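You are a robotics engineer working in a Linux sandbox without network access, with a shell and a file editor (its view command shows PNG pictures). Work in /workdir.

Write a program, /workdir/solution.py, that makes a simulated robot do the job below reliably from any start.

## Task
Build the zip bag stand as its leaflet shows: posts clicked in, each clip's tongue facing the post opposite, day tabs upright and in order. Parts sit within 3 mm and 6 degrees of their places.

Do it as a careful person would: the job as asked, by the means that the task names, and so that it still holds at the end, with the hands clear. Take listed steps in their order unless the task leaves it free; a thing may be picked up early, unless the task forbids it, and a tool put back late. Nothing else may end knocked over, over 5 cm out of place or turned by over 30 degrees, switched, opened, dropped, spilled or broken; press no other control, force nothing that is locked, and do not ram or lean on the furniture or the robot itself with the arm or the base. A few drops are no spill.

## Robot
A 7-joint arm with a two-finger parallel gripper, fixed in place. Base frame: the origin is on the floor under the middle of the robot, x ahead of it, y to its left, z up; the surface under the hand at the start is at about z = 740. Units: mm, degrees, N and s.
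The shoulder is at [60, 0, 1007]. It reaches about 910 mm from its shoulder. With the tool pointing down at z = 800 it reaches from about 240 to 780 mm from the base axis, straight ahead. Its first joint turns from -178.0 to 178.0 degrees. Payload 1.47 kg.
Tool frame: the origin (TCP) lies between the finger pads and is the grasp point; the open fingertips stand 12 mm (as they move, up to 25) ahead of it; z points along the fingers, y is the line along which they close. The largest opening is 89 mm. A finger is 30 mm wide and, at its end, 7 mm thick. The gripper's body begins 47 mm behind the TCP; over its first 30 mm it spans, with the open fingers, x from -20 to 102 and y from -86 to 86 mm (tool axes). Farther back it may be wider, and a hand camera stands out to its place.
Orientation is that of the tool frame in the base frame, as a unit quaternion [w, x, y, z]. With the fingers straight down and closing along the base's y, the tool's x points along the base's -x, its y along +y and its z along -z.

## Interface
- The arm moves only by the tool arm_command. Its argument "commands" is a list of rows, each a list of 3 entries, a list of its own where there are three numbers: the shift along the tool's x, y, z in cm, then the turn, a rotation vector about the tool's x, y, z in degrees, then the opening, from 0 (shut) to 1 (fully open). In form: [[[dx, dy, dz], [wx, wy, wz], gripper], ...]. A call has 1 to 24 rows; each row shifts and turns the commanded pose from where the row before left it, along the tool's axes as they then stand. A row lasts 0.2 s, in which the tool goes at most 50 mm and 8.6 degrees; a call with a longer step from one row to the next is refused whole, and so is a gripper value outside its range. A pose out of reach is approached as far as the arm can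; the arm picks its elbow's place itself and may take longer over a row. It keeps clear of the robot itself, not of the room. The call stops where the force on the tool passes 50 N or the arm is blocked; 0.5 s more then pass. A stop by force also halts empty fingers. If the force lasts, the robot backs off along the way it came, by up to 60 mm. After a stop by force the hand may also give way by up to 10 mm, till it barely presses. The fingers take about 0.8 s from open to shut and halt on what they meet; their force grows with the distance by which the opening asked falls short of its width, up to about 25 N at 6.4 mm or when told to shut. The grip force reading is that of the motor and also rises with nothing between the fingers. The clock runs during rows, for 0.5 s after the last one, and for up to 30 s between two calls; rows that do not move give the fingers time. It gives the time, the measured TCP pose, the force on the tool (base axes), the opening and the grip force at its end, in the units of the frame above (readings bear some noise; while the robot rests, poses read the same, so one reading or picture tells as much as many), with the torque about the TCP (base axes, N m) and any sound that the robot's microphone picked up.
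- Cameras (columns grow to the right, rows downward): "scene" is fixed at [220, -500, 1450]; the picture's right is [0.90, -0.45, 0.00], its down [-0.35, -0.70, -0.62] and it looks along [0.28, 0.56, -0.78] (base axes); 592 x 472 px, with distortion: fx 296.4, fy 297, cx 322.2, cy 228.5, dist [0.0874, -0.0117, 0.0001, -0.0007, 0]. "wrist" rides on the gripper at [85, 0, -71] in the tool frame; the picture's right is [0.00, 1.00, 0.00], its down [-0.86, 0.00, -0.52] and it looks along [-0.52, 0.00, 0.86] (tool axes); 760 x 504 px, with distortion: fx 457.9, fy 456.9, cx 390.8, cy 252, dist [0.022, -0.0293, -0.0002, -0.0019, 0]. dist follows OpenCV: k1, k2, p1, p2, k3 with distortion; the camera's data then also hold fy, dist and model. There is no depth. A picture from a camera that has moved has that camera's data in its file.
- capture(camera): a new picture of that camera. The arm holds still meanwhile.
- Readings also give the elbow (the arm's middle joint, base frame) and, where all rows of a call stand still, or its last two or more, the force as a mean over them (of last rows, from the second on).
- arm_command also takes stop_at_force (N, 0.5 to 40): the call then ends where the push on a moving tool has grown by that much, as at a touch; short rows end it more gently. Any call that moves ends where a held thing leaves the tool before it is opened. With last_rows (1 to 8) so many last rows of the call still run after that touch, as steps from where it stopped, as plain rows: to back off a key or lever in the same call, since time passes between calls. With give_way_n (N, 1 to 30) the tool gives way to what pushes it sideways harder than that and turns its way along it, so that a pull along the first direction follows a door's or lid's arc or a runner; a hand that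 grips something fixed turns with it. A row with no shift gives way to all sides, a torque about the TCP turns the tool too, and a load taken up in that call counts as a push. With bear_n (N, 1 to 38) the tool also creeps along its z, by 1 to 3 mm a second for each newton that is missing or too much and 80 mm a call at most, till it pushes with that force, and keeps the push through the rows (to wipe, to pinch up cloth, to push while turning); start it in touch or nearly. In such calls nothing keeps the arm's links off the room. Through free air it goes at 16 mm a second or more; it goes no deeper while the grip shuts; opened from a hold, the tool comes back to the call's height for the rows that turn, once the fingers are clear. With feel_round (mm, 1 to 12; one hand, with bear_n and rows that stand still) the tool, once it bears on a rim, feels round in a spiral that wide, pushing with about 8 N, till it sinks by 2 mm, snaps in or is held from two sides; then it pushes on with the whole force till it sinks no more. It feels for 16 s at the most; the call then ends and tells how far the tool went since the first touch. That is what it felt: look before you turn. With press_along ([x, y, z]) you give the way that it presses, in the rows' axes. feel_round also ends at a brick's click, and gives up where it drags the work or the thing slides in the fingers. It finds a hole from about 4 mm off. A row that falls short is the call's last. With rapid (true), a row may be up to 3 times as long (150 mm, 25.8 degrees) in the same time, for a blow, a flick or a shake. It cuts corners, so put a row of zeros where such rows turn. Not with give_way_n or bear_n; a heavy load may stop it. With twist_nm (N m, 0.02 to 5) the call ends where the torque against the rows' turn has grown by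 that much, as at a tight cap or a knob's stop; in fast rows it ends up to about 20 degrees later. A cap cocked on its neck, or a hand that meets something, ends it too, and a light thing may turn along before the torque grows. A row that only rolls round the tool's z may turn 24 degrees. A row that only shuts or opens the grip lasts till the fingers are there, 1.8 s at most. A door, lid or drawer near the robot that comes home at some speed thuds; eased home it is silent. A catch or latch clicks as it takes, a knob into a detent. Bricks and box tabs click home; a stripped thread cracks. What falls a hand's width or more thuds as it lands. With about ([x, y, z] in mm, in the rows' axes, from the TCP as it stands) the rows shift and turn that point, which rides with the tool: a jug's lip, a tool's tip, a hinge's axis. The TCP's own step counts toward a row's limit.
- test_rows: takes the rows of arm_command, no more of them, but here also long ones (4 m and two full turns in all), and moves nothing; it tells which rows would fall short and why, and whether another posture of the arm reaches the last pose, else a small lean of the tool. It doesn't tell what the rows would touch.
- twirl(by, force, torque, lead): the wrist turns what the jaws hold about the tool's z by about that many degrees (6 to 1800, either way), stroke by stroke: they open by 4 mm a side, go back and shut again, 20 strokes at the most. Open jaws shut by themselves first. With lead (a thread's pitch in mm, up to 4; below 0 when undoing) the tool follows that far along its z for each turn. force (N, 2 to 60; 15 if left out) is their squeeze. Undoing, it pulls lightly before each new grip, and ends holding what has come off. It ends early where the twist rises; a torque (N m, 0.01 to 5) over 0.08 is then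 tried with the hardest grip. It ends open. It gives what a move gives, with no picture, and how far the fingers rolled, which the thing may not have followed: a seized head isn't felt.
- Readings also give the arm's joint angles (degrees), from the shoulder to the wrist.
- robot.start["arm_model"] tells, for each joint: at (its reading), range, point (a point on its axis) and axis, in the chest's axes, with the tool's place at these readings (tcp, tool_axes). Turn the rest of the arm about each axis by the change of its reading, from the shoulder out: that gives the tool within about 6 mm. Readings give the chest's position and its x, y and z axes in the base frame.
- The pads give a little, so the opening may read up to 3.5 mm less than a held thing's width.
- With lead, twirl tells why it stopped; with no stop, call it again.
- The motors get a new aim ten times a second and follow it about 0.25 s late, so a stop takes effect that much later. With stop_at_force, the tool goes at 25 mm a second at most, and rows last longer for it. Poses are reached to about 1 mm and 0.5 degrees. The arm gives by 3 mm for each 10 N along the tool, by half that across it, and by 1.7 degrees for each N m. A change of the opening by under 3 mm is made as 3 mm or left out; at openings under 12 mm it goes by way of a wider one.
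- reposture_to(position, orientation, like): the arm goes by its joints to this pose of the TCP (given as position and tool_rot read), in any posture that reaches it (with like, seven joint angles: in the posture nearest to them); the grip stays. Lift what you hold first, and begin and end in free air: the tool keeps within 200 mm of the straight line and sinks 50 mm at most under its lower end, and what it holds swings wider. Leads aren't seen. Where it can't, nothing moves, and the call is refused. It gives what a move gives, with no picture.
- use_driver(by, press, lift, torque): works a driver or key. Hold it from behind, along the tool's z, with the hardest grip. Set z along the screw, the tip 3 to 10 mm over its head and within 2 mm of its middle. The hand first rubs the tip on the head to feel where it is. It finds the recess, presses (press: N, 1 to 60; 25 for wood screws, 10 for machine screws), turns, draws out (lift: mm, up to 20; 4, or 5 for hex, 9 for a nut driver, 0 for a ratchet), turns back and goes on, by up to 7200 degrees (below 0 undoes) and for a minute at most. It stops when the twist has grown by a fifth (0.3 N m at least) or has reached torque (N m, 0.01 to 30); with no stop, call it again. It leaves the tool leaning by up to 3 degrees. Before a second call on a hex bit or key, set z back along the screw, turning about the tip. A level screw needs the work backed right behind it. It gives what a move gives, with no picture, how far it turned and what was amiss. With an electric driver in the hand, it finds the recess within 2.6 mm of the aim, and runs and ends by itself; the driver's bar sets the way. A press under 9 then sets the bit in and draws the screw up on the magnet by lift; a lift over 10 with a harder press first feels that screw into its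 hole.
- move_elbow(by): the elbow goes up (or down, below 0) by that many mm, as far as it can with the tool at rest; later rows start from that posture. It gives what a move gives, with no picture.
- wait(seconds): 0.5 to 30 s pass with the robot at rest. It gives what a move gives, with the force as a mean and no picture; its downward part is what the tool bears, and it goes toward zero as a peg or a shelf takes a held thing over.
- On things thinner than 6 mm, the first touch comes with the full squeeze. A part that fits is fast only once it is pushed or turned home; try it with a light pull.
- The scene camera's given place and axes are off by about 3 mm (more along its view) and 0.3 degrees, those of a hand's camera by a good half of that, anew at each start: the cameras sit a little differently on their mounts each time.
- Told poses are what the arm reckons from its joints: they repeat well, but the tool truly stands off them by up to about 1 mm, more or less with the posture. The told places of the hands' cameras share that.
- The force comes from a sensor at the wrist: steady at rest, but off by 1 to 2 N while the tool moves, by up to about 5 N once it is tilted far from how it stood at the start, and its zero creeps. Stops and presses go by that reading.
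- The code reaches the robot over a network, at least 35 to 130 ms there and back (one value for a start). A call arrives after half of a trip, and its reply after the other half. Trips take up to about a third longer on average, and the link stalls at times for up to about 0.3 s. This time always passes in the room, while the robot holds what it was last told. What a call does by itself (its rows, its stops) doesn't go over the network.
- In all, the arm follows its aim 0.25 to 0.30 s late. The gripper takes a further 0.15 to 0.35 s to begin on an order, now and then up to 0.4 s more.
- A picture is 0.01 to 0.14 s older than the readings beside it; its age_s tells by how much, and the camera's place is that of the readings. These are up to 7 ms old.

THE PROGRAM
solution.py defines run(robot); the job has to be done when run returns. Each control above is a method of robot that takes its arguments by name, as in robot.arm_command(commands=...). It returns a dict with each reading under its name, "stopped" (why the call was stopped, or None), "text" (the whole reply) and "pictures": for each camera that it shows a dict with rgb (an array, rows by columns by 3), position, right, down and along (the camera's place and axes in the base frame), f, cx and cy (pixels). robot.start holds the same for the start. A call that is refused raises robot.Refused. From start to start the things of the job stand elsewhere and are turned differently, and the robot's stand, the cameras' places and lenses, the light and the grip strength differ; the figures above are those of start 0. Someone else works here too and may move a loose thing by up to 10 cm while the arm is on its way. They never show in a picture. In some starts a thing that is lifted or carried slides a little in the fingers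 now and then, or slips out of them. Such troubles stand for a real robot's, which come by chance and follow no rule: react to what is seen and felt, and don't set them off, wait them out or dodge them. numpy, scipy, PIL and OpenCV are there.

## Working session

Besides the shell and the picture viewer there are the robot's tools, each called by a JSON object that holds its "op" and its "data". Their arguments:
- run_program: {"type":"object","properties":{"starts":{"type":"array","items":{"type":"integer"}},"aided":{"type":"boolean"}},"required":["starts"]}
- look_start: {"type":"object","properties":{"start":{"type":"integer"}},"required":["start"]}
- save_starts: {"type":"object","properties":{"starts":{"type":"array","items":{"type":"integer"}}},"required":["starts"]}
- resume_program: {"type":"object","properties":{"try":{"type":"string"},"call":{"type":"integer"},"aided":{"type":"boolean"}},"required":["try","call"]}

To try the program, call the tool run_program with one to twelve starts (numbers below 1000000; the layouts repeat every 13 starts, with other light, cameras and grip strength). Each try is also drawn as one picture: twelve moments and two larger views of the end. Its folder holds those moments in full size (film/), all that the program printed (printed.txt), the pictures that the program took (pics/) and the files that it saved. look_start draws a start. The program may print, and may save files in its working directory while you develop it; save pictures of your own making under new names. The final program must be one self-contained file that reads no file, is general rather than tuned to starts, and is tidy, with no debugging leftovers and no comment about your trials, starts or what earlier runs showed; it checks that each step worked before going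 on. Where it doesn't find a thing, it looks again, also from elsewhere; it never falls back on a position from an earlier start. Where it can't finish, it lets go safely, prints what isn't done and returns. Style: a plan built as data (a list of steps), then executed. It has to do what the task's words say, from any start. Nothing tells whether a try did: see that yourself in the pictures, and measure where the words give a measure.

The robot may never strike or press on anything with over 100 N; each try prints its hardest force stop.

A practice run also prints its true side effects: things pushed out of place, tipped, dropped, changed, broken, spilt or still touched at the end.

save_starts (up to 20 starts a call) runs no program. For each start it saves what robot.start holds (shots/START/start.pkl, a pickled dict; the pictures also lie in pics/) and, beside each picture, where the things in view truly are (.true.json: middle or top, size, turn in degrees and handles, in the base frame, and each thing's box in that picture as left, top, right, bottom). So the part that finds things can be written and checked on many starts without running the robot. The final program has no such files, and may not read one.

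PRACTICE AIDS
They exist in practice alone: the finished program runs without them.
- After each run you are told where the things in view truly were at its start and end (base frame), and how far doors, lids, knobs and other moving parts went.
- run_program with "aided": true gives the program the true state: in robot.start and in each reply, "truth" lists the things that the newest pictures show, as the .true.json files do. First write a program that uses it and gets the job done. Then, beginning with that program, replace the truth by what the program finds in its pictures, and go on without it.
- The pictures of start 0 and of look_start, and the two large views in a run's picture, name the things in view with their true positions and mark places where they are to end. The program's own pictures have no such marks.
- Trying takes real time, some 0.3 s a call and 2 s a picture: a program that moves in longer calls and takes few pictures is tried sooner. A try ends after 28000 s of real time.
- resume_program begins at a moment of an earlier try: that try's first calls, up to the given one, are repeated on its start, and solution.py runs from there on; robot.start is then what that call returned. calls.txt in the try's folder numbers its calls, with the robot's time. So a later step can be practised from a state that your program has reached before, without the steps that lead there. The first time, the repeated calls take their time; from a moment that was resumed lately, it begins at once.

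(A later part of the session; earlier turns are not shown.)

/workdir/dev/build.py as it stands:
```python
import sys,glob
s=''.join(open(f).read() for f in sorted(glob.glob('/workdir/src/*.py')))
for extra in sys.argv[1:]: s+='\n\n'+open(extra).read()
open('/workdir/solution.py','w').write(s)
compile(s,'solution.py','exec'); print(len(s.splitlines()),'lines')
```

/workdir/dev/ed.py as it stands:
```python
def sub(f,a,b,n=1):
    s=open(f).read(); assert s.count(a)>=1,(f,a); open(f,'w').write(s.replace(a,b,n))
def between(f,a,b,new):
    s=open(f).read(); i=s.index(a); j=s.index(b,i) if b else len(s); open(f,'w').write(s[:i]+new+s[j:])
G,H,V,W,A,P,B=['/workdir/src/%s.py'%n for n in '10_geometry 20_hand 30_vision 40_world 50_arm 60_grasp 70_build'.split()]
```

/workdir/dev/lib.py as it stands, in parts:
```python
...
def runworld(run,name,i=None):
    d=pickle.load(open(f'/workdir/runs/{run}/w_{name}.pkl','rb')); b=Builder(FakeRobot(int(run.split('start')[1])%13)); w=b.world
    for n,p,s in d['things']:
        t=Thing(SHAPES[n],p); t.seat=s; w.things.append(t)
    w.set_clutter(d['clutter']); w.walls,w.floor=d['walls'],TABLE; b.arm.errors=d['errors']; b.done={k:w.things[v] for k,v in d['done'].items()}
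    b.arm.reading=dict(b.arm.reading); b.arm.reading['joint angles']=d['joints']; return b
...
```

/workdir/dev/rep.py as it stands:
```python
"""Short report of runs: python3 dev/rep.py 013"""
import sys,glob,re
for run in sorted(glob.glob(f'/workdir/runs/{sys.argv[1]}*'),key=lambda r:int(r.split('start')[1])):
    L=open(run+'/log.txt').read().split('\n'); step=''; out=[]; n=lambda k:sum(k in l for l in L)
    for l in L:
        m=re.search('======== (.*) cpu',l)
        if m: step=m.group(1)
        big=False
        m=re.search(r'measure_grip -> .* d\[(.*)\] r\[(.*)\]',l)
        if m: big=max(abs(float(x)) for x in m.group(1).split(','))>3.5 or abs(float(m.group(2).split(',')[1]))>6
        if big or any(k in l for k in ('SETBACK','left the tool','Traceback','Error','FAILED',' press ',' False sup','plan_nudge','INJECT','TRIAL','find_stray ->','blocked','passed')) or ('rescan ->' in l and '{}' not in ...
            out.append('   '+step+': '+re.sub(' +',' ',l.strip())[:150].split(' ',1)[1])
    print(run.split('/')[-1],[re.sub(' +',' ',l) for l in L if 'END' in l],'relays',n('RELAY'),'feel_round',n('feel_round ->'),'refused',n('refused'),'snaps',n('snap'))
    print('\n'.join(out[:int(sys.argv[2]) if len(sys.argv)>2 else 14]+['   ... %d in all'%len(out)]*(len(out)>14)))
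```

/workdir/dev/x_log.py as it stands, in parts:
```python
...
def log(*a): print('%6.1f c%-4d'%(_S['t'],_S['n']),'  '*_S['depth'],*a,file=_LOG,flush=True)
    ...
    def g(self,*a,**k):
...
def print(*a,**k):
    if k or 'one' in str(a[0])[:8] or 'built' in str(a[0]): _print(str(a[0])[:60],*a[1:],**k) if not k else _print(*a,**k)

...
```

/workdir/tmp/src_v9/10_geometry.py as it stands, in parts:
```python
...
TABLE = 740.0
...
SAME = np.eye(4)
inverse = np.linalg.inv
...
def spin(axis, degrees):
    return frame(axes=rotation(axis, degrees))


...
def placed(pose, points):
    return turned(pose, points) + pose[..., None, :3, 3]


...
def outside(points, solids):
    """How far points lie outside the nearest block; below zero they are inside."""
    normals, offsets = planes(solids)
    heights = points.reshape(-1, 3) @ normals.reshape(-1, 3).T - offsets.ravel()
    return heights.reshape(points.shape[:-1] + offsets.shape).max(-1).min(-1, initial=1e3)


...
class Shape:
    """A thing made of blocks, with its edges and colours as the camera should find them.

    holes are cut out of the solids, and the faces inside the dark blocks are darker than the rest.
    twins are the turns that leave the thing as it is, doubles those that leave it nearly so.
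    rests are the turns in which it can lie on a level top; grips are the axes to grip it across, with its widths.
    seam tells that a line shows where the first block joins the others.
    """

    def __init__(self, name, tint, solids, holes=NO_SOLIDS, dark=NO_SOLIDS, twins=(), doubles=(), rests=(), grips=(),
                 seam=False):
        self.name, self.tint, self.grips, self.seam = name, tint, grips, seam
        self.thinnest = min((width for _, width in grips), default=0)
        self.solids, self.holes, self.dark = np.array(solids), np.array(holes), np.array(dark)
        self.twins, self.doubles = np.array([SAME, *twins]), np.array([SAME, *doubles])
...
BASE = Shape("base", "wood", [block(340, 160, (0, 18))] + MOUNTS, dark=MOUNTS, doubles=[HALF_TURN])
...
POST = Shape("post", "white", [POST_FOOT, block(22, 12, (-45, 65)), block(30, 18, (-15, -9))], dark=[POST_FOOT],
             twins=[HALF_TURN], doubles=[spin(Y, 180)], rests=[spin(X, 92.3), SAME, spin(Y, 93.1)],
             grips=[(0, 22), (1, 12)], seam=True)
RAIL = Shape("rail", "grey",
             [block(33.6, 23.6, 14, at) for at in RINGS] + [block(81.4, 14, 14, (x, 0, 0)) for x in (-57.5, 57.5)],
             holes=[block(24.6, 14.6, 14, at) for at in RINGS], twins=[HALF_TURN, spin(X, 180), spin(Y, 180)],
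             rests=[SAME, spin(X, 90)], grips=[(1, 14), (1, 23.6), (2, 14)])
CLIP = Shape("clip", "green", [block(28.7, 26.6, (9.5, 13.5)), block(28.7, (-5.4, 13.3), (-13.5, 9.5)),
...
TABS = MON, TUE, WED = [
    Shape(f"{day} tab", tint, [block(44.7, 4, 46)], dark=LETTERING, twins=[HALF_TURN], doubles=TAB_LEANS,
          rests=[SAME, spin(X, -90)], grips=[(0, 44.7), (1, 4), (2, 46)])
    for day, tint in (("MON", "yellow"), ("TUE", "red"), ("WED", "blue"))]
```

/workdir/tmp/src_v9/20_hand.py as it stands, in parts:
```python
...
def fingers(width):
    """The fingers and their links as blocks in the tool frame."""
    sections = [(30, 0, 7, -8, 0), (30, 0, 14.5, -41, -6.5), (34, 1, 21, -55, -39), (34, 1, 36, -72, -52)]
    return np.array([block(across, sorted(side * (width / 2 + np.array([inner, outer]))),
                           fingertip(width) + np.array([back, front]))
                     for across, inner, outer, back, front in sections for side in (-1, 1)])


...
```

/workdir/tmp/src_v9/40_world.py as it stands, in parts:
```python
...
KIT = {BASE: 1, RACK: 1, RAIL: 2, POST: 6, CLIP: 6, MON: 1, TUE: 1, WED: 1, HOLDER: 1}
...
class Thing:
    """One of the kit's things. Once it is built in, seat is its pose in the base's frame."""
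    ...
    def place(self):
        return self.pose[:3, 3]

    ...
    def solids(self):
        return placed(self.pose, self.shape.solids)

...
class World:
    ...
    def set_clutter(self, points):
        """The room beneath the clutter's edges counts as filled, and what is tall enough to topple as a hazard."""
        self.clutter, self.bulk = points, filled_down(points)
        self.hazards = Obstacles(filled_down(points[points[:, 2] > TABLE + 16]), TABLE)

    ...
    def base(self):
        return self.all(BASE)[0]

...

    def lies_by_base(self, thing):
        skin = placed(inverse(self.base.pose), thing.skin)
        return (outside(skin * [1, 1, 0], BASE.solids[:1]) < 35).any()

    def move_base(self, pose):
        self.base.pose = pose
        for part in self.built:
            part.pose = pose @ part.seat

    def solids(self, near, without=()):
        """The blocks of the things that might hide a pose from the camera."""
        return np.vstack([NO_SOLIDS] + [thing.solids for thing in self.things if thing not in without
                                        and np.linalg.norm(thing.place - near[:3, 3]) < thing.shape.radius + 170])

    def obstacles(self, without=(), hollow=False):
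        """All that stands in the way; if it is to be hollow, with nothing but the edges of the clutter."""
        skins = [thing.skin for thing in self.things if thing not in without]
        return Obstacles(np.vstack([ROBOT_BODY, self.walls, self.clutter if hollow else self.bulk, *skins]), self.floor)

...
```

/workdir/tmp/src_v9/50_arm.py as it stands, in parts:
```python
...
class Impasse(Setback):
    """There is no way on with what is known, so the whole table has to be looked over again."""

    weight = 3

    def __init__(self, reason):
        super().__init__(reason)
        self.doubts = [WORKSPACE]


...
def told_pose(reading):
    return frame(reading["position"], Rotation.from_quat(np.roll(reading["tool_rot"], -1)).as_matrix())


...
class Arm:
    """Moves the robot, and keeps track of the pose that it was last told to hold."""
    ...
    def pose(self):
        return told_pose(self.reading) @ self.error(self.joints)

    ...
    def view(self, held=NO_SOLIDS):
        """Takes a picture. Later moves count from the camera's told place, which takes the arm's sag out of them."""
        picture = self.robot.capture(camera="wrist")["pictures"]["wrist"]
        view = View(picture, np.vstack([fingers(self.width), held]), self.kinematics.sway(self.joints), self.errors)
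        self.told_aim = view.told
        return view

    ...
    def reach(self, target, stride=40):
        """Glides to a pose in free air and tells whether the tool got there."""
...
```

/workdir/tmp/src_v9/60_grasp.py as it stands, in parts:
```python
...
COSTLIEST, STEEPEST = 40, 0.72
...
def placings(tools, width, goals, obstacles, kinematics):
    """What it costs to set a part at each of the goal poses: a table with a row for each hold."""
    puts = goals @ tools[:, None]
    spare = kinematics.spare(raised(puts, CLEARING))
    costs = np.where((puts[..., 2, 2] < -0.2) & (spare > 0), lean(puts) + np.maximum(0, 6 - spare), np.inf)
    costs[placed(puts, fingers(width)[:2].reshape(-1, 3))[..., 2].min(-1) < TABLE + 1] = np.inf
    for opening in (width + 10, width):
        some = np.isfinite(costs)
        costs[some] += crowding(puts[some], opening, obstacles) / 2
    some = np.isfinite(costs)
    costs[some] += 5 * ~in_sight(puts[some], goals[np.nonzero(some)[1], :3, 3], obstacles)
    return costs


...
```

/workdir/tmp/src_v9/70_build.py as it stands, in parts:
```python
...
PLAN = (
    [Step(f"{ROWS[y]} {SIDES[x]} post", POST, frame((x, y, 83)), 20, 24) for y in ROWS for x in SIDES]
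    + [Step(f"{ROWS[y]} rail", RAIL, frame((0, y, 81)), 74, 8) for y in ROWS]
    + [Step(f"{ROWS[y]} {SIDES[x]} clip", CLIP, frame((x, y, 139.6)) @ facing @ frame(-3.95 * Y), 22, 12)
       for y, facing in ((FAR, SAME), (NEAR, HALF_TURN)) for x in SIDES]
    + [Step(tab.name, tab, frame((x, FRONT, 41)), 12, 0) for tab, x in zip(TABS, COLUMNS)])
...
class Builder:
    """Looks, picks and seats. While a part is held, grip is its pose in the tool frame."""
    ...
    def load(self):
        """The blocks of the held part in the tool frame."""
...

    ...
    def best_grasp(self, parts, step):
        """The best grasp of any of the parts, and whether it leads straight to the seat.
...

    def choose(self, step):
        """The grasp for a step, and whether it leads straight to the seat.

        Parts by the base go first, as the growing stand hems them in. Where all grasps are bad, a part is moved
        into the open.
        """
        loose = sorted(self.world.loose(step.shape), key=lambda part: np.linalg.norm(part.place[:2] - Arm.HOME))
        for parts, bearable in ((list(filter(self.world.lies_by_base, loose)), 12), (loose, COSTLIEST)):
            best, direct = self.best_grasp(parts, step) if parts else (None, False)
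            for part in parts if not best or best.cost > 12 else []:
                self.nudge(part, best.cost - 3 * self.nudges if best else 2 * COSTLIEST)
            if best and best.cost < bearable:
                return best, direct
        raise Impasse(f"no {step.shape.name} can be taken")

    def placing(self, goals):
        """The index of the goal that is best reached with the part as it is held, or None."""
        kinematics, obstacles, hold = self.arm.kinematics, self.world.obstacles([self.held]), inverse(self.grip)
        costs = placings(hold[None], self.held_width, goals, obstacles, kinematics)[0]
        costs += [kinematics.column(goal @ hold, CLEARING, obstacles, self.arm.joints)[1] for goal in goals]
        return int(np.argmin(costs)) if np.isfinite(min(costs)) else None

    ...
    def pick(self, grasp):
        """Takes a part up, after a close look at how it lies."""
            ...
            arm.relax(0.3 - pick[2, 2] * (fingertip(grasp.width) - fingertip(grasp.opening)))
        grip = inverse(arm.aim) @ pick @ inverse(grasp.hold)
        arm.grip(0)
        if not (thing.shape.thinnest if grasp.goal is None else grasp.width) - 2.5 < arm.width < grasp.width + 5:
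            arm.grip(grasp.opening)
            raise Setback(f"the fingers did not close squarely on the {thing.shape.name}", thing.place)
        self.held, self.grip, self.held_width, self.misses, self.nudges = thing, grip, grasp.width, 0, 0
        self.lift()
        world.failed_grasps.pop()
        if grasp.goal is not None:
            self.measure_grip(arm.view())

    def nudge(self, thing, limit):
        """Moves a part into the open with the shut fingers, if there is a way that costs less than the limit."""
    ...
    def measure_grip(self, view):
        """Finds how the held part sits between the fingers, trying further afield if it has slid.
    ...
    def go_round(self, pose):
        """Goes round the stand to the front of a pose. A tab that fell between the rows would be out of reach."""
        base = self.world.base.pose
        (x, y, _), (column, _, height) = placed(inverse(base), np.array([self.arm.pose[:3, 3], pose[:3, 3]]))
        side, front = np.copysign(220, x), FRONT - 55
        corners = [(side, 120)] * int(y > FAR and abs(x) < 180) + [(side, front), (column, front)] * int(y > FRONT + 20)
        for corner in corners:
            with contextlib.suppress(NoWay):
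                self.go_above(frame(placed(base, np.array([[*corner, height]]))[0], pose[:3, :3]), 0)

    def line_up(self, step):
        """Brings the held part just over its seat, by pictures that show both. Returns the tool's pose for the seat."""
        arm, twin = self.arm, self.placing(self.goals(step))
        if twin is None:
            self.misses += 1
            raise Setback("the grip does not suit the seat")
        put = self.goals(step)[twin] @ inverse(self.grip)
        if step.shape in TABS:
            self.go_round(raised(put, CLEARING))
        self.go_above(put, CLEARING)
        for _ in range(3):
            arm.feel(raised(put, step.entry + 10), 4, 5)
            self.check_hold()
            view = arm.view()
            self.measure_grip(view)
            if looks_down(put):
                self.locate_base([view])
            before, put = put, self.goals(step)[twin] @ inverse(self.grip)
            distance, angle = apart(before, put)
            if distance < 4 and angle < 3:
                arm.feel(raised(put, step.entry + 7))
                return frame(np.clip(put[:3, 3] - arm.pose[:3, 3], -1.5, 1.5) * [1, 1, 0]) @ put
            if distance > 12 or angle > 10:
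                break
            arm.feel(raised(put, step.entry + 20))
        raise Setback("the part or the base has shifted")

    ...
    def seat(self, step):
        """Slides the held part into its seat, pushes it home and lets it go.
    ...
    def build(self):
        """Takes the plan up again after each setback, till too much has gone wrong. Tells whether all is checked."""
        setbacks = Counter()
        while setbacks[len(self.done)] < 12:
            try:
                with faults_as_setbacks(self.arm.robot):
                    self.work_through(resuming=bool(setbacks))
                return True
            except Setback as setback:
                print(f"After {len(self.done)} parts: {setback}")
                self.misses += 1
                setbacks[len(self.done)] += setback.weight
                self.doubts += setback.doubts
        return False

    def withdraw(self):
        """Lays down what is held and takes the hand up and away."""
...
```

```bash
cd /workdir; python3 dev/rep.py 032_start29 200 | grep -v measure_grip | cut -c1-190 | head -50; grep -n -B12 -A6 "50 N\|passed" runs/032_start33/log.txt | cut -c1-200 | head -70; cat dev/x_resume.py dev/prep_resume.py
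```

```text
032_start29 ['2778.0 c1375 END cpu 768 rss 1190'] relays 6 feel_round 4 refused 3 snaps 6
   back left post: c98 INJECT drop post [654. -97. 939.]
   back left post: c100 !! do SETBACK the post slipped out
   back left post: c138 find_stray -> pic 59 at [581. 42. 748.] 12 views doubted post | lacking ['post']
   back left post: c152 find_stray -> pic 66 at [663. -99. 888.] 12 views suspect | lacking ['post']
   back left post: c170 find_stray -> pic 75 at [564. 53. 763.] 12 views suspect | lacking ['post']
   back left post: c183 find_stray -> pic 81 at [754. -68. 754.] 12 views suspect | lacking ['post']
   back left post: c203 find_stray -> pic 90 at [ 559. -245. 785.] 12 views suspect | lacking ['post']
   back left post: c203 rescan -> {'post': 5}
   back left post: c208 reach -> FAILED d[-2.94, 0.24, -9.7] r[0.4, -0.3, -0.2]time_s: 330.9
   back left post: c209 !! pick SETBACK the fingers met something
   back left post: c242 find_stray -> pic 106 at [754. -78. 749.] 12 views doubted post | post [753.9 -77.7 748.4] t93 y-105 truth [753.0, -78.0, 749.0] t92 y-104.
   back left post: c254 find_stray -> pic 112 at [ 745. -109. 755.] 12 views doubted post | post [ 744.5 -108.7 754.5] t93 y-22 truth [744.0, -109.0, 754.0] t93 y1
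   back right post: c350 INJECT drop post [545. 78. 842.]
   back right post: c361 !! line_up SETBACK the part or the base has shifted
   back right post: c376 !! seat SETBACK the part did not find its seat
   back right post: c389 !! lay_down SETBACK the post is not seen where it was laid
   back right post: c427 find_stray -> pic 149 at [398. 119. 749.] 12 views doubted post | post [397.6 119. 748.5] t92 y91 truth [397.0, 119.0, 749.0] t92 y-90.0 la
   front middle post: c533 INJECT drop post [410. 30. 866.]
   front middle post: c535 !! do SETBACK the post slipped out
   front middle post: c582 find_stray -> pic 189 at [452. -7. 755.] 12 views doubted post | post [451.7 -7.4 754.5] t93 y57 truth [451.0, -8.0, 754.0] t93 y54.0 lack
   front right post: c607 plan_nudge (True, array([-0., 80., 0.]), array([830., 45., 751.]), array([ 0.4, -0.2, -0.9]))
   front right post: c616 !! nudge SETBACK the post had to be moved into the open
   front right post: c636 find_stray -> pic 202 at [830. 40. 749.] 9 views doubted post | post [830.5 40. 748.9] t92 y72 truth [651.0, -134.0, 823.0] t0 y91.0 lacki
   back rail: c697 reposture_to None the held thing left the tool; the commanded pose is now the measured one
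   back rail: c698 !! line_up SETBACK the held thing left the tool; the commanded pose is now the measured one
   back rail: c698 !! recover SETBACK the rail slipped out
   back rail: c718 find_stray -> pic 220 at [ 697. -453. 761.] 9 views suspect | rail [ 708.2 -344.6 752.1] t90 y-96 truth [708.0, -345.0, 752.0] t90 y-96.0 
   back rail: c718 plan_nudge (False, array([48., -5., 0.]), array([ 727., -348., 752.]), array([ 0.4, -0. , -0.9]))
   back rail: c723 !! nudge SETBACK the rail had to be moved into the open
   back rail: c746 find_stray -> pic 230 at [ 729. -341. 752.] 10 views doubted rail | rail [ 729.7 -343.7 752.1] t90 y98 truth [729.0, -344.0, 752.0] t90 y-
   back rail: c746 plan_nudge (True, array([ -0., 120., 0.]), array([ 730., -224., 752.]), array([ 0. , -0.4, -0.9]))
   back rail: c753 !! nudge SETBACK the rail had to be moved into the open
   back rail: c778 find_stray -> pic 241 at [ 730. -220. 752.] 11 views doubted rail | rail [ 730.7 -224.7 752.3] t90 y99 truth [730.0, -225.0, 752.0] t90 y-
   back rail: c778 plan_nudge (False, array([-28., -4., 0.]), array([ 721., -226., 752.]), array([ 0., 0., -1.]))
   back rail: c781 !! nudge SETBACK the rail had to be moved into the open
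   back rail: c807 find_stray -> pic 252 at [ 731. -225. 752.] 11 views doubted rail | rail [ 721.7 -226. 752.3] t90 y-75 truth [721.0, -226.0, 752.0] t90 y-
   back rail: c807 plan_nudge (True, array([ 0., -120., 0.]), array([ 722., -346., 752.]), array([ 0. , -0.4, -0.9]))
   back rail: c814 !! nudge SETBACK the rail had to be moved into the open
   back rail: c841 find_stray -> pic 264 at [ 722. -226. 752.] 12 views doubted rail | rail [ 723.1 -290.2 752.2] t91 y105 truth [723.0, -291.0, 752.0] t90 y
   back rail: c841 plan_nudge (True, array([ -0., 120., 0.]), array([ 723., -170., 752.]), array([-0. , -0.4, -0.9]))
   back rail: c848 !! nudge SETBACK the rail had to be moved into the open
   back rail: c873 find_stray -> pic 275 at [ 723. -290. 752.] 11 views doubted rail | rail [ 722. -182.4 752.1] t91 y106 truth [722.0, -183.0, 752.0] t90 y-
   back rail: c873 plan_nudge None
   front rail: c898 plan_nudge (False, array([27., 7., -0.]), array([ 731., -180., 752.]), array([ 0. , -0.4, -0.9]))
   front rail: c904 !! nudge SETBACK the rail had to be moved into the open
   front rail: c932 find_stray -> pic 292 at [ 722. -182. 752.] 12 views doubted rail | rail [ 732.3 -179.6 752. ] t90 y112 truth [732.0, -180.0, 752.0] t90 y
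   front rail: c932 plan_nudge (False, array([26., 11., 0.]), array([ 755., -170., 752.]), array([ 0., 0., -1.]))
   front rail: c937 !! nudge SETBACK the rail had to be moved into the open
   front rail: c965 find_stray -> pic 305 at [ 732. -180. 752.] 12 views doubted rail | rail [ 754.3 -171. 752.3] t90 y-72 truth [754.0, -171.0, 752.0] t90 y-

RUN,NAME,KINDS,SEED='022_start84','MON_tab',('lift','slot','way'),1
def _resumed(robot):
    global PLAN
    d=pickle.load(open(f'/workdir/runs/{RUN}/w_{NAME}.pkl','rb')); now=robot.start
    robot.start=pickle.load(open('/workdir/shots/%s/start.pkl'%RUN.split('start')[1],'rb'))
    b=Builder(robot); w=b.world; arm=b.arm; S={s.name:s for s in KIT}
    for n,p,s in d['things']:
        t=Thing(S[n],p); t.seat=s; w.things.append(t)
    w.set_clutter(d['clutter']); w.walls,w.floor=d['walls'],TABLE; arm.errors=d['errors']; b.done={k:w.things[v] for k,v in d['done'].items()}
    w.scenery=d['scenery'] if 'scenery' in d else np.load(f'/workdir/runs/{RUN}/scenery.npy')
    arm.reading=robot.wait(seconds=0.5); arm.told_aim=told_pose(arm.reading); arm.opening=arm.width
    rng=np.random.default_rng(SEED); steps=PLAN[-3:]; todo=[]; seat=Builder.seat; stuck=set()
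    def seat2(b,step):
        if todo:
            kind=todo.pop(); put=b.goals(step)[b.placing(b.goals(step)) or 0]@inverse(b.grip)
            if kind=='lift': T=raised(arm.aim,-rng.uniform(0,45)); arm.feel(T)
            else:
                T=raised(put,rng.uniform(30,100))
                if kind=='way': T[:3,3]=(rng.uniform(440,700),rng.uniform(-200,150),rng.uniform(940,990))
                try: b.go_above(T,0)
                except NoWay: pass
            log('INJECT drop',kind,step.shape.name,arm.pose[:3,3].round()); arm.grip(b.held_width+12); arm.grip(0); b.check_hold()
        return seat(b,step)
    Builder.seat=seat2
    for kind in KINDS:
        for step in steps:
            if step.what in stuck: continue
            if step.what in b.done: b.done.pop(step.what).seat=None
            sits=Builder.sits; Builder.sits=lambda b,s,p:not todo and sits(b,s,p)
            PLAN=[step]; todo[:]=[kind]; ok=b.build(); Builder.sits=sits; log('TRIAL',kind,step.what,ok)
            if not ok: stuck.add(step.what); _save(b,f'w_stuck_{step.what[:3]}.pkl')
    b.withdraw()
_run=_resumed
from lib import *
run=sys.argv[1]; get=runpics(run); d=pickle.load(open(f'/workdir/runs/{run}/w_back_left_post.pkl','rb'))
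b=runworld(run,'back_left_post'); V=[]
for n in range(1,60):
    try: v=get(n)
    except KeyError: continue
    if abs(v.eye[2]-1170)<15 and v.pose[2,2]<-0.93: V.append(v)
    elif len(V)>20: break
c=edge_cloud(V); s=b.world.foreign(c[c[:,2]>TABLE]); print(len(V),len(s)); np.save(f'/workdir/runs/{run}/scenery.npy',s)
```

```bash
cd /workdir/dev; grep -n "SETBACK" ../runs/032_start33/log.txt | grep -v "slipped\|into the open" | cut -c1-170; grep -n "force" ../runs/032_start33/log.txt | grep -v stop_at_force | cut -c1-250; python3 - <<'E'
from ed import *
sub(G,"rests=[SAME, spin(X, 90)], grips=[(1, 14)","rests=[SAME, spin(X, 45)], grips=[(1, 14)")
sub(G,"""    rests are the turns in which it can lie on a level top; grips are the axes to grip it across, with its widths.
""","""    rests are the turns in which it can be laid on a level top; a rail that is laid aslant falls flat.
    grips are the axes to grip it across, with its widths.
""")
sub(P,"""    costs[placed(puts, fingers(width)[:2].reshape(-1, 3))[..., 2].min(-1) < TABLE + 1] = np.inf
    for opening in (width + 10, width):
""","""    for opening in (width + 10, width):
        costs[placed(puts, fingers(opening)[:4].reshape(-1, 3))[..., 2].min(-1) < TABLE + 1] = np.inf
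""")
sub(B,"        if step.shape in TABS:\n            self.go_round(","        if step.seat[1, 3] < 0 and step.shape not in (POST, RAIL):\n            self.go_round(")
sub(B,"A tab that fell between the rows would be out of reach.","A small part that fell between the rows would be lost.")
sub(B,"while setbacks[len(self.done)] < 12:","while setbacks[len(self.done)] < 20:")
sub(A,"    weight = 3\n","    weight = 5\n")
sub(B,"""        world.failed_grasps.pop()
        if grasp.goal is not None:
            self.measure_grip(arm.view())
""","""        if grasp.goal is not None:
            self.measure_grip(arm.view())
        world.failed_grasps.pop()
""")
between(W,"    def lies_by_base(self, thing):","    def move_base(",'''    def gap_to_base(self, thing):
        """How far a thing lies beside the base; zero if it lies on it."""
        return outside(placed(inverse(self.base.pose), thing.skin) * [1, 1, 0], BASE.solids[:1]).min()

''')
between(B,"    def choose(self, step):","    def placing(self",'''    def lies_in_open(self, part):
        return (np.linalg.norm(part.place[:2] - Arm.HOME) < 250
                and self.world.obstacles([part]).tree.query(part.skin)[0].min() > 50)

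    def choose(self, step):
        """The grasp for a step, and whether it leads straight to the seat.

        Parts on and by the base go first, as the growing stand hems them in. Where all grasps are bad, a part is
        moved into the open.
        """
        loose = sorted(self.world.loose(step.shape), key=lambda part: np.linalg.norm(part.place[:2] - Arm.HOME))
        for gap, bearable in ((0.1, COSTLIEST), (35, 12), (np.inf, COSTLIEST)):
            parts = [part for part in loose if self.world.gap_to_base(part) < gap]
            best, direct = self.best_grasp(parts, step) if parts else (None, False)
            for part in parts:
                if not best or (best.cost > 12 and not self.lies_in_open(part)):
                    self.nudge(part, best.cost - 3 * self.nudges if best else 2 * COSTLIEST)
            if best and best.cost < bearable:
                return best, direct
        raise Impasse(f"no {step.shape.name} can be taken")

''')
E
awk 'length>120' ../src/*.py; cat > t67.py <<'E'
from lib import *
b=runworld('032_start29','back_rail'); w=b.world; step=PLAN[6]; t=[t for t in w.loose(RAIL) if abs(t.pose[2,2])<0.5][0]; print(t.place,len(b.done))
t0=time.time(); g,d=b.best_grasp([t],step); print(g and (g.cost,g.width,g.goal is None,g.pick[:3,2],g.hold[:3,3]),d,time.time()-t0)
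if g.goal is not None: print(g.goal.round(2),(g.goal@g.hold).round(2))
print(pickle.load(open('/workdir/runs/032_start29/w_back_rail.pkl','rb'))['n'])
E
python3 t67.py; sed -n 868,876p ../runs/032_start29/calls.txt | cut -c1-150
```

```text
123: 408.6 c203       !! lay_down SETBACK the post is not seen where it was laid
135: 474.1 c243       !! pick SETBACK the post lies otherwise than it seemed
187: 602.2 c294       !! pick SETBACK the post lies otherwise than it seemed
481:1447.6 c716         !! nudge SETBACK the way down is not free
566:1764.5 c827       !! pick SETBACK the clip lies otherwise than it seemed
592:1926.7 c880       !! pick SETBACK there is no clear way
658:2153.5 c957       !! choose SETBACK no clip can be taken
724:2364.3 c1109      !! pick SETBACK the TUE tab lies otherwise than it seemed
771:2511.2 c1182      !! seat SETBACK the part did not find its seat
786:2529.6 c1192        !! line_up SETBACK the part or the base has shifted
799:2561.1 c1204      !! lay_down SETBACK the TUE tab is not seen where it was laid
815:2632.8 c1248      !! pick SETBACK the fingers did not close squarely on the TUE tab
831:2712.6 c1295      !! pick SETBACK the fingers did not close squarely on the TUE tab
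847:2795.6 c1344      !! pick SETBACK the fingers did not close squarely on the TUE tab
897:2971.1 c1436    !! do SETBACK the way down is not free
[ 721.97 -182.43  752.11] 6
(np.float64(6.121956190509572), 14, False, array([-0.02, -0.01, -1.  ]), array([ 0.  , 28.53,  0.  ])) False 2.658090829849243
[[ -1.    -0.     0.   380.  ]
 [  0.    -0.71   0.71   0.  ]
 [  0.     0.71   0.71 753.29]
 [  0.     0.     0.     1.  ]] [[ -1.     0.     0.   380.  ]
 [  0.     0.71   0.71 -20.17]
 [  0.     0.71  -0.71 773.46]
 [  0.     0.     0.     1.  ]]
873
868 1615.8 s reposture_to
869 1619.5 s reposture_to
870 1619.6 s capture
871 1648.7 s arm_command
872 1650.4 s reposture_to
873 1650.5 s capture
874 1651.5 s arm_command
875 1656.5 s arm_command
876 1658.3 s arm_command
```

{"op": "save_starts", "data": {"starts": [29]}}

```text
shots/29: start.pkl, pics/000_scene.true.json, pics/000_wrist.true.json
```

```bash
cd /workdir; sed -n 472,484p runs/032_start33/log.txt | cut -c1-200; echo ...; sed -n 765,900p runs/032_start33/log.txt | cut -c1-200 | grep -v "rescan\|recover\|release\|stop_at_force': 12\|stop_at_force': 8} *$"; grep -n "STOP" runs/032_start33/log.txt | grep -v "changed b" | cut -c1-220
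cat > dev/x_res2.py <<'E'
def _resumed(robot):
    global PLAN
    d=pickle.load(open(f'/workdir/runs/{RUN}/w_{NAME}.pkl','rb'))
    robot.start=pickle.load(open('/workdir/shots/%s/start.pkl'%RUN.split('start')[1],'rb'))
    b=Builder(robot); w=b.world; arm=b.arm; S={s.name:s for s in KIT}
    for n,p,s in d['things']:
        t=Thing(S[n],p); t.seat=s; w.things.append(t)
    w.set_clutter(d['clutter']); w.walls,w.floor=d['walls'],TABLE; arm.errors=d['errors']; b.done={k:w.things[v] for k,v in d['done'].items()}
    w.scenery=d['scenery']
    arm.reading=robot.wait(seconds=0.5); arm.told_aim=told_pose(arm.reading); arm.opening=arm.width
    PLAN=PLAN[:LAST]; log('TRIAL',b.build()); b.withdraw()
_run=_resumed
RUN,NAME,LAST='032_start29','back_rail',8
E
python3 dev/build.py dev/x_log.py dev/x_res2.py
```

```text
1345.8 c678   recover 
1347.6 c680     glide -> short [0.1 0.  0.3] F[-0.1  0.5  0.3] w0.0 {'stop_at_force': 12}  
1347.6 c680     rescan [[407.0, -283.0], [737.0, 47.0]]
1412.0 c714       find_stray -> pic 183 at [ 621. -177.  785.] 12 views suspect | clip [ 623.6 -177.1  772.6] t90 y155 truth [624.0, -177.0, 772.0] t90 y-112.0 lacking []
1412.0 c714     rescan -> {}
1412.0 c714   do ======== front left clip cpu 338 rss 463
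1412.0 c714       nudge clip [ 624. -177.  773.] limit 12.4
1412.0 c714         plan_nudge (True, array([  0., -50.,   0.]), array([ 624., -227.,  773.]), array([ 0.7,  0.5, -0.5]))
1447.6 c716         glide -> short [ 0.6 -0.2 -6.7] F[-0.9  0.6  0.2] w0.0 {'stop_at_force': 5} STOP stopped in row 12: the force on the tool changed b 
1447.6 c716         !! nudge SETBACK the way down is not free
1447.6 c716   recover 
1449.6 c718     glide -> short [ 0.5 -0.6 -0.4] F[-0.6  0.9  0.1] w0.0 {'stop_at_force': 12}  
1449.6 c718     rescan [[450.0, -362.0], [780.0, -32.0]]
...
2484.5 c1175        locate_base -> sup 0.81 d[-0.92, 0.1, -0.03] r[-0.0, -0.0, -0.1]
2485.7 c1176        glide -> short [-1.7 -0.4 -0.6] F[ 0.4 -0.2  0.1] w44.5 {'stop_at_force': 4}  
2488.0 c1177      glide -> short [-1.6 -0.5 -6.6] F[0.4 0.  1.1] w44.5 {'stop_at_force': 5} STOP stopped in row 9: the force on the tool changed by 
2505.3 c1178      feel_round -> d[0.9, -2.6, -0.0] r[0.0, -0.5, -0.2] F[ 1.9 -0.5  7.2] None None | time_s: 2505.3
2507.5 c1180      glide -> short [ 0.8 -0.1 -6.8] F[ 0.1 -0.4  1.6] w44.5 {'stop_at_force': 5} STOP stopped in row 3: the force on the tool changed by 
2511.2 c1182      glide -> short [ 1.8 -0.6  0.8] F[ 0.2 -0.3 -0.2] w44.5 {'stop_at_force': 7}  
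2511.2 c1182      !! seat SETBACK the part did not find its seat
2515.4 c1184  do ======== TUE tab cpu 1300 rss 753
2515.4 c1184    seat 
2515.4 c1184      line_up 
2522.6 c1187        glide -> short [ 0.9 -0.1 -0.1] F[ 0.6 -0.2  0. ] w44.5 {'stop_at_force': 5}  
2526.5 c1188        glide -> short [ 0.5 -0.3 -0.6] F[ 0.7 -0.1  0. ] w44.5 {'stop_at_force': 4}  
2526.5 c1189        measure_grip -> pic 312 sup 0.37 d[0.82, -0.02, 5.0] r[-0.0, 0.0, -0.0]
2526.5 c1189        locate_base -> sup 0.80 d[0.31, -0.17, 0.09] r[-0.0, -0.0, 0.1]
2528.6 c1190        glide -> short [-1.   0.4  0.5] F[ 0.6 -0.2 -0.1] w44.5 {'stop_at_force': 4}  
2529.6 c1191        glide -> short [-1.3 -0.   0.5] F[ 0.2 -0.3  0.1] w44.5 {'stop_at_force': 4}  
2529.6 c1192        measure_grip -> pic 313 sup 0.44 d[2.37, 0.03, 12.45] r[-0.0, 0.0, -0.0]
2529.6 c1192        locate_base -> sup 0.74 d[0.1, 0.14, 0.02] r[-0.0, 0.0, -0.1]
2529.6 c1192        !! line_up SETBACK the part or the base has shifted
2534.3 c1194    lay_down 
2550.1 c1198      glide -> short [ 0.3  0.1 -0.2] F[ 0.2 -0.2  0. ] w44.5 {'stop_at_force': 4}  
2552.9 c1199      glide -> short [ 0.5 -0.  -0.7] F[ 0.4 -0.2  0. ] w44.5 {'stop_at_force': 2}  
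2554.1 c1200        grip -> 48.3: 48.1 F[ 0.4 -0.3  0.4]
2555.3 c1201        grip -> 54.7: 54.9 F[0.5 0.  0.1]
2561.1 c1204      recognise -> pic 314 TUE tab sup 0.45 d[-4.17, 1.78, -0.9] r[-1.6, -7.8, -20.6]
2561.1 c1204      !! lay_down SETBACK the TUE tab is not seen where it was laid
2564.6 c1207      grip -> 0.0: 0.0 F[ 0.5  0.  -0.1]
2610.6 c1240      find_stray -> pic 329 at [ 370. -294.  740.] 12 views doubted TUE tab | TUE tab [ 370.8 -294.   742.2] t90 y69 truth [372.0, -294.0, 742.0] t90 y69.0 lacking []
2610.6 c1240  do ======== TUE tab cpu 1309 rss 753
2610.6 c1240    choose -> RELAY at [ 371. -294.  742.] cost 5.6 tilt 3/0 open 59/45
2610.6 c1240    pick 
2618.7 c1241      grip -> 58.7: 58.8 F[ 0.3 -0.3  0.3]
2620.4 c1243      recognise -> pic 330 TUE tab sup 0.67 d[-0.88, 0.45, 0.02] r[-0.0, -0.0, -0.1]
2626.6 c1245      glide -> short [-1.9 -0.6 -1.2] F[ 0.4 -0.5  0.3] w58.8 {'stop_at_force': 4}  
2629.6 c1246      glide -> short [-2.7 -0.3 -2.8] F[-0.8  0.6  3.5] w58.8 {'stop_at_force': 4}  
2631.0 c1247      grip -> 0.0: 0.0 F[ 0.2 -0.4  0.2]
2632.8 c1248      grip -> 58.7: 58.8 F[ 0.5 -0.2  0.1]
2632.8 c1248      !! pick SETBACK the fingers did not close squarely on the TUE tab
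2639.7 c1251      grip -> 0.0: 0.0 F[ 0.4 -0.2  0.1]
2689.4 c1286      find_stray -> pic 346 at [ 383. -273.  743.] 12 views doubted TUE tab | TUE tab [ 383.1 -272.6  742.1] t91 y-111 truth [384.0, -272.0, 742.0] t90 y68.0 lacking []
2689.4 c1286  do ======== TUE tab cpu 1324 rss 753
2689.4 c1286    choose -> RELAY at [ 383. -273.  742.] cost 7.3 tilt 2/0 open 59/45
2689.4 c1286    pick 
2697.5 c1287      grip -> 58.7: 58.8 F[ 0.4 -0.1 -0.1]
2699.0 c1289      recognise -> pic 347 TUE tab sup 0.87 d[-0.12, -0.2, 0.01] r[-0.0, -0.0, -0.6]
2705.2 c1291      glide -> short [-1.6  0.2 -0.1] F[ 0.2 -0.4  0.2] w58.8 {'stop_at_force': 4}  
2708.3 c1292      glide -> short [-1.8  0.5 -3.4] F[ 0.2 -0.3  0.8] w58.8 {'stop_at_force': 4} STOP stopped in row 12: the force on the tool changed b 
2710.8 c1294      grip -> 0.0: 0.0 F[ 0.5 -0.4  0.4]
2712.6 c1295      grip -> 58.7: 59.3 F[ 0.3 -0.5  0.3]
2712.6 c1295      !! pick SETBACK the fingers did not close squarely on the TUE tab
2719.3 c1298      grip -> 0.0: 0.0 F[ 0.2 -0.4  0.2]
2771.3 c1335      find_stray -> pic 364 at [ 395. -253.  742.] 12 views doubted TUE tab | TUE tab [ 394.6 -253.   742.3] t91 y66 truth [395.0, -253.0, 742.0] t90 y65.0 lacking []
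2771.3 c1335  do ======== TUE tab cpu 1337 rss 753
2771.3 c1335    choose -> RELAY at [ 395. -253.  742.] cost 7.4 tilt 2/0 open 59/45
2771.3 c1335    pick 
2779.7 c1336      grip -> 58.7: 59.3 F[ 0.7 -0.6  0. ]
2781.1 c1338      recognise -> pic 365 TUE tab sup 0.69 d[-0.13, -0.15, 0.04] r[-0.0, 0.0, -0.4]
2787.2 c1340      glide -> short [-1.7 -0.7  0.1] F[ 0.5 -0.5  0.1] w59.3 {'stop_at_force': 4}  
2790.3 c1341      glide -> short [-1.8 -0.2 -3.3] F[ 0.2 -0.4  0.9] w59.3 {'stop_at_force': 4} STOP stopped in row 12: the force on the tool changed b 
2793.3 c1343      grip -> 0.0: 0.0 F[-0.1 -0.4  6.7]
2795.6 c1344      grip -> 58.7: 58.8 F[ 0.3 -0.7  0.1]
2795.6 c1344      !! pick SETBACK the fingers did not close squarely on the TUE tab
2802.4 c1347      grip -> 0.0: 0.0 F[ 0.3 -0.4  0.1]
2810.1 c1354      refused reposture_to [  44.   97. -149.  142.   82.  133.  -84.] it found no way there; nothing moved
2869.6 c1391      find_stray -> pic 383 at [ 410. -227.  742.] 12 views doubted TUE tab | TUE tab [ 410.4 -227.   742.3] t89 y66 truth [411.0, -227.0, 742.0] t90 y66.0 lacking []
2869.6 c1391  do ======== TUE tab cpu 1353 rss 753
2869.6 c1391    choose -> direct at [ 410. -227.  742.] cost 10.1 tilt 59/30 open 59/45
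2869.6 c1391    pick 
2886.4 c1392      grip -> 58.7: 58.5 F[ 0.5 -0.2  0.2]
2894.8 c1396      recognise -> pic 384 TUE tab sup 0.93 d[-0.2, -0.09, -0.01] r[0.0, 0.0, 0.1]
2900.9 c1398      glide -> short [-0.1  0.3  0.4] F[ 0.4 -0.1  0. ] w58.5 {'stop_at_force': 4}  
2903.5 c1399      glide -> short [ 0.1  0.7 -4.1] F[ 0.1 -0.1  0.8] w58.5 {'stop_at_force': 4} STOP stopped in row 10: the force on the tool changed b 
2906.5 c1401      grip -> 0.0: 44.7 F[-0.1 -0.4 -0.2]
2906.5 c1401      lift 
2910.2 c1402        glide -> short [ 0.4  0.4 -0.4] F[ 0.4 -0.3 -0.3] w44.7 {'stop_at_force': 7}  
2910.2 c1403      measure_grip -> pic 385 sup 0.86 d[0.07, 0.65, 1.77] r[0.0, 0.0, -0.0]
2910.2 c1403    seat 
2910.2 c1403      line_up 
2910.2 c1404        refused reposture_to [  85.  -22. -102.  146.   27.   55. -129.] it found no way there; nothing moved
2912.6 c1406        refused reposture_to [  85.  -22. -102.  146.   27.   55. -129.] it found no way there; nothing moved
2921.1 c1410        glide -> short [-0.2 -0.5  0.1] F[ 0.8 -0.3 -0.1] w44.7 {'stop_at_force': 5}  
2924.9 c1411        glide -> short [-0.4 -0.4 -0.2] F[ 0.8 -0.6 -0.2] w44.7 {'stop_at_force': 4}  
2924.9 c1412        measure_grip -> pic 386 sup 0.88 d[0.35, 0.24, -0.48] r[-0.0, -0.0, 0.0]
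2924.9 c1412        locate_base -> sup 0.82 d[-0.51, 0.3, 0.4] r[-0.0, -0.0, -0.1]
2925.9 c1413        glide -> short [-0.6 -0.1 -0.6] F[ 0.5 -0.2  0. ] w44.7 {'stop_at_force': 4}  
2928.3 c1414      glide -> short [-1.3 -0.1 -1.1] F[ 3.2 -0.4  0.8] w44.7 {'stop_at_force': 5}  
2930.4 c1416      ease -> F[ 2.7 -0.2  0.8] -> F[ 0.2 -0.4  0. ] d[1.55, -0.0, 0.4] r[-0.0, -0.0, -0.0]
2932.6 c1417      glide -> short [-1.  -0.  -1.2] F[ 0.6 -0.2  0.1] w44.7 {'stop_at_force': 2}  
2933.8 c1418        grip -> 48.5: 48.9 F[ 0.7 -0.4  0.1]
2935.1 c1419        grip -> 54.7: 54.9 F[ 0.7 -0.2  0.2]
2940.8 c1422      sighted -> TUE tab True sup 0.81 d[-0.13, -0.06, -0.07] r[-0.2, 0.1, 0.0]
2940.8 c1422  do ======== WED tab cpu 1366 rss 753
2940.8 c1422    choose -> direct at [696. 195. 770.] cost 2.6 tilt 30/30 open 59/45
2940.8 c1422    pick 
2944.2 c1424      grip -> 58.7: 58.8 F[ 0.7 -0.3  0.1]
2948.5 c1427      recognise -> pic 388 WED tab sup 0.88 d[-0.54, 0.03, -0.02] r[0.0, -0.0, -0.2]
2955.5 c1429      glide -> short [ 0.5 -0.1  0.1] F[ 0.9 -0.4 -0.1] w58.8 {'stop_at_force': 4}  
2957.5 c1430      glide -> short [ 0.4 -0.1 -0.4] F[ 1.  -0.5 -0.1] w58.8 {'stop_at_force': 4}  
2959.5 c1431      grip -> 0.0: 44.7 F[ 0.8 -0.2  0. ]
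2959.5 c1431      lift 
2963.2 c1432        glide -> short [ 0.8 -0.6 -0. ] F[ 0.9 -0.6 -0.1] w44.7 {'stop_at_force': 7}  
2963.2 c1433      measure_grip -> pic 389 sup 0.74 d[-2.13, 0.09, 2.24] r[0.0, -0.0, -0.0]
2971.1 c1436    glide -> short [ -0.2  -0.1 -17.8] F[-0.5 -0.4  1.2] w44.7 {'stop_at_force': 5} STOP stopped in row 13: the force on the tool changed b 
2971.1 c1436    !! do SETBACK the way down is not free
2319 lines
```

{"op": "resume_program", "data": {"try": "032_start29", "call": 873, "aided": true}}

```text
start 29: the program ran to its end; ended at 3117 s after 823 calls; force stops 0; side effects: none; picture: runs/034_start29/film.png
truly, at the start (base frame, mm): grey rail middle [719.0, -257.0, 747.0], turned -87.0 degrees; grey rail middle [787.0, -281.0, 747.0], turned -92.0 degrees; green bag clip middle [534.0, -490.0, 753.0], turned -80.0 degrees; green bag clip middle [327.0, -423.0, 753.0], turned 160.0 degrees; green bag clip middle [403.0, -216.0, 753.0], turned 99.0 degrees; green bag clip middle [661.0, -479.0, 753.0], turned 34.0 degrees; green bag clip middle [438.0, -161.0, 753.0], turned 130.0 degrees; green bag clip middle [481.0, -560.0, 753.0], turned -18.0 degrees; yellow day tab middle [735.0, -5.0, 769.0], turned -90.0 degrees; red day tab middle [773.0, -5.0, 769.0], turned -90.0 degrees; blue day tab middle [697.0, -5.0, 769.0], turned -90.0 degrees; white post middle [651.0, -62.0, 805.0], turned -101.0 degrees; white post middle [776.0, 89.0, 749.0], turned 81.0 degrees; white post middle [347.0, -18.0, 749.0], turned -121.0 degrees; white post middle [530.0, 95.0, 750.0], turned 57.0 degrees; white post middle [753.0, -78.0, 749.0], turned -104.0 degrees
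truly, at the end (base frame, mm): grey rail middle [652.0, -249.0, 821.0], turned 90.0 degrees; grey rail middle [555.0, -249.0, 821.0], turned -90.0 degrees; green bag clip middle [534.0, -490.0, 753.0], turned -80.0 degrees; green bag clip middle [327.0, -423.0, 753.0], turned 160.0 degrees; green bag clip middle [403.0, -216.0, 753.0], turned 99.0 degrees; green bag clip middle [661.0, -479.0, 753.0], turned 34.0 degrees; green bag clip middle [438.0, -161.0, 753.0], turned 130.0 degrees; green bag clip middle [481.0, -560.0, 753.0], turned -18.0 degrees; yellow day tab middle [735.0, 12.0, 769.0], turned -90.0 degrees; red day tab middle [773.0, 11.0, 769.0], turned -91.0 degrees; blue day tab middle [697.0, 11.0, 769.0], turned -89.0 degrees; white post middle [651.0, -249.0, 823.0], turned -90.0 degrees; white post middle [555.0, -134.0, 823.0], turned 90.0 degrees; white post middle [652.0, -364.0, 823.0], turned 90.0 degrees; white post middle [626.0, 14.0, 772.0], turned -119.0 degrees; white post middle [651.0, -134.0, 823.0], turned 91.0 degrees
```

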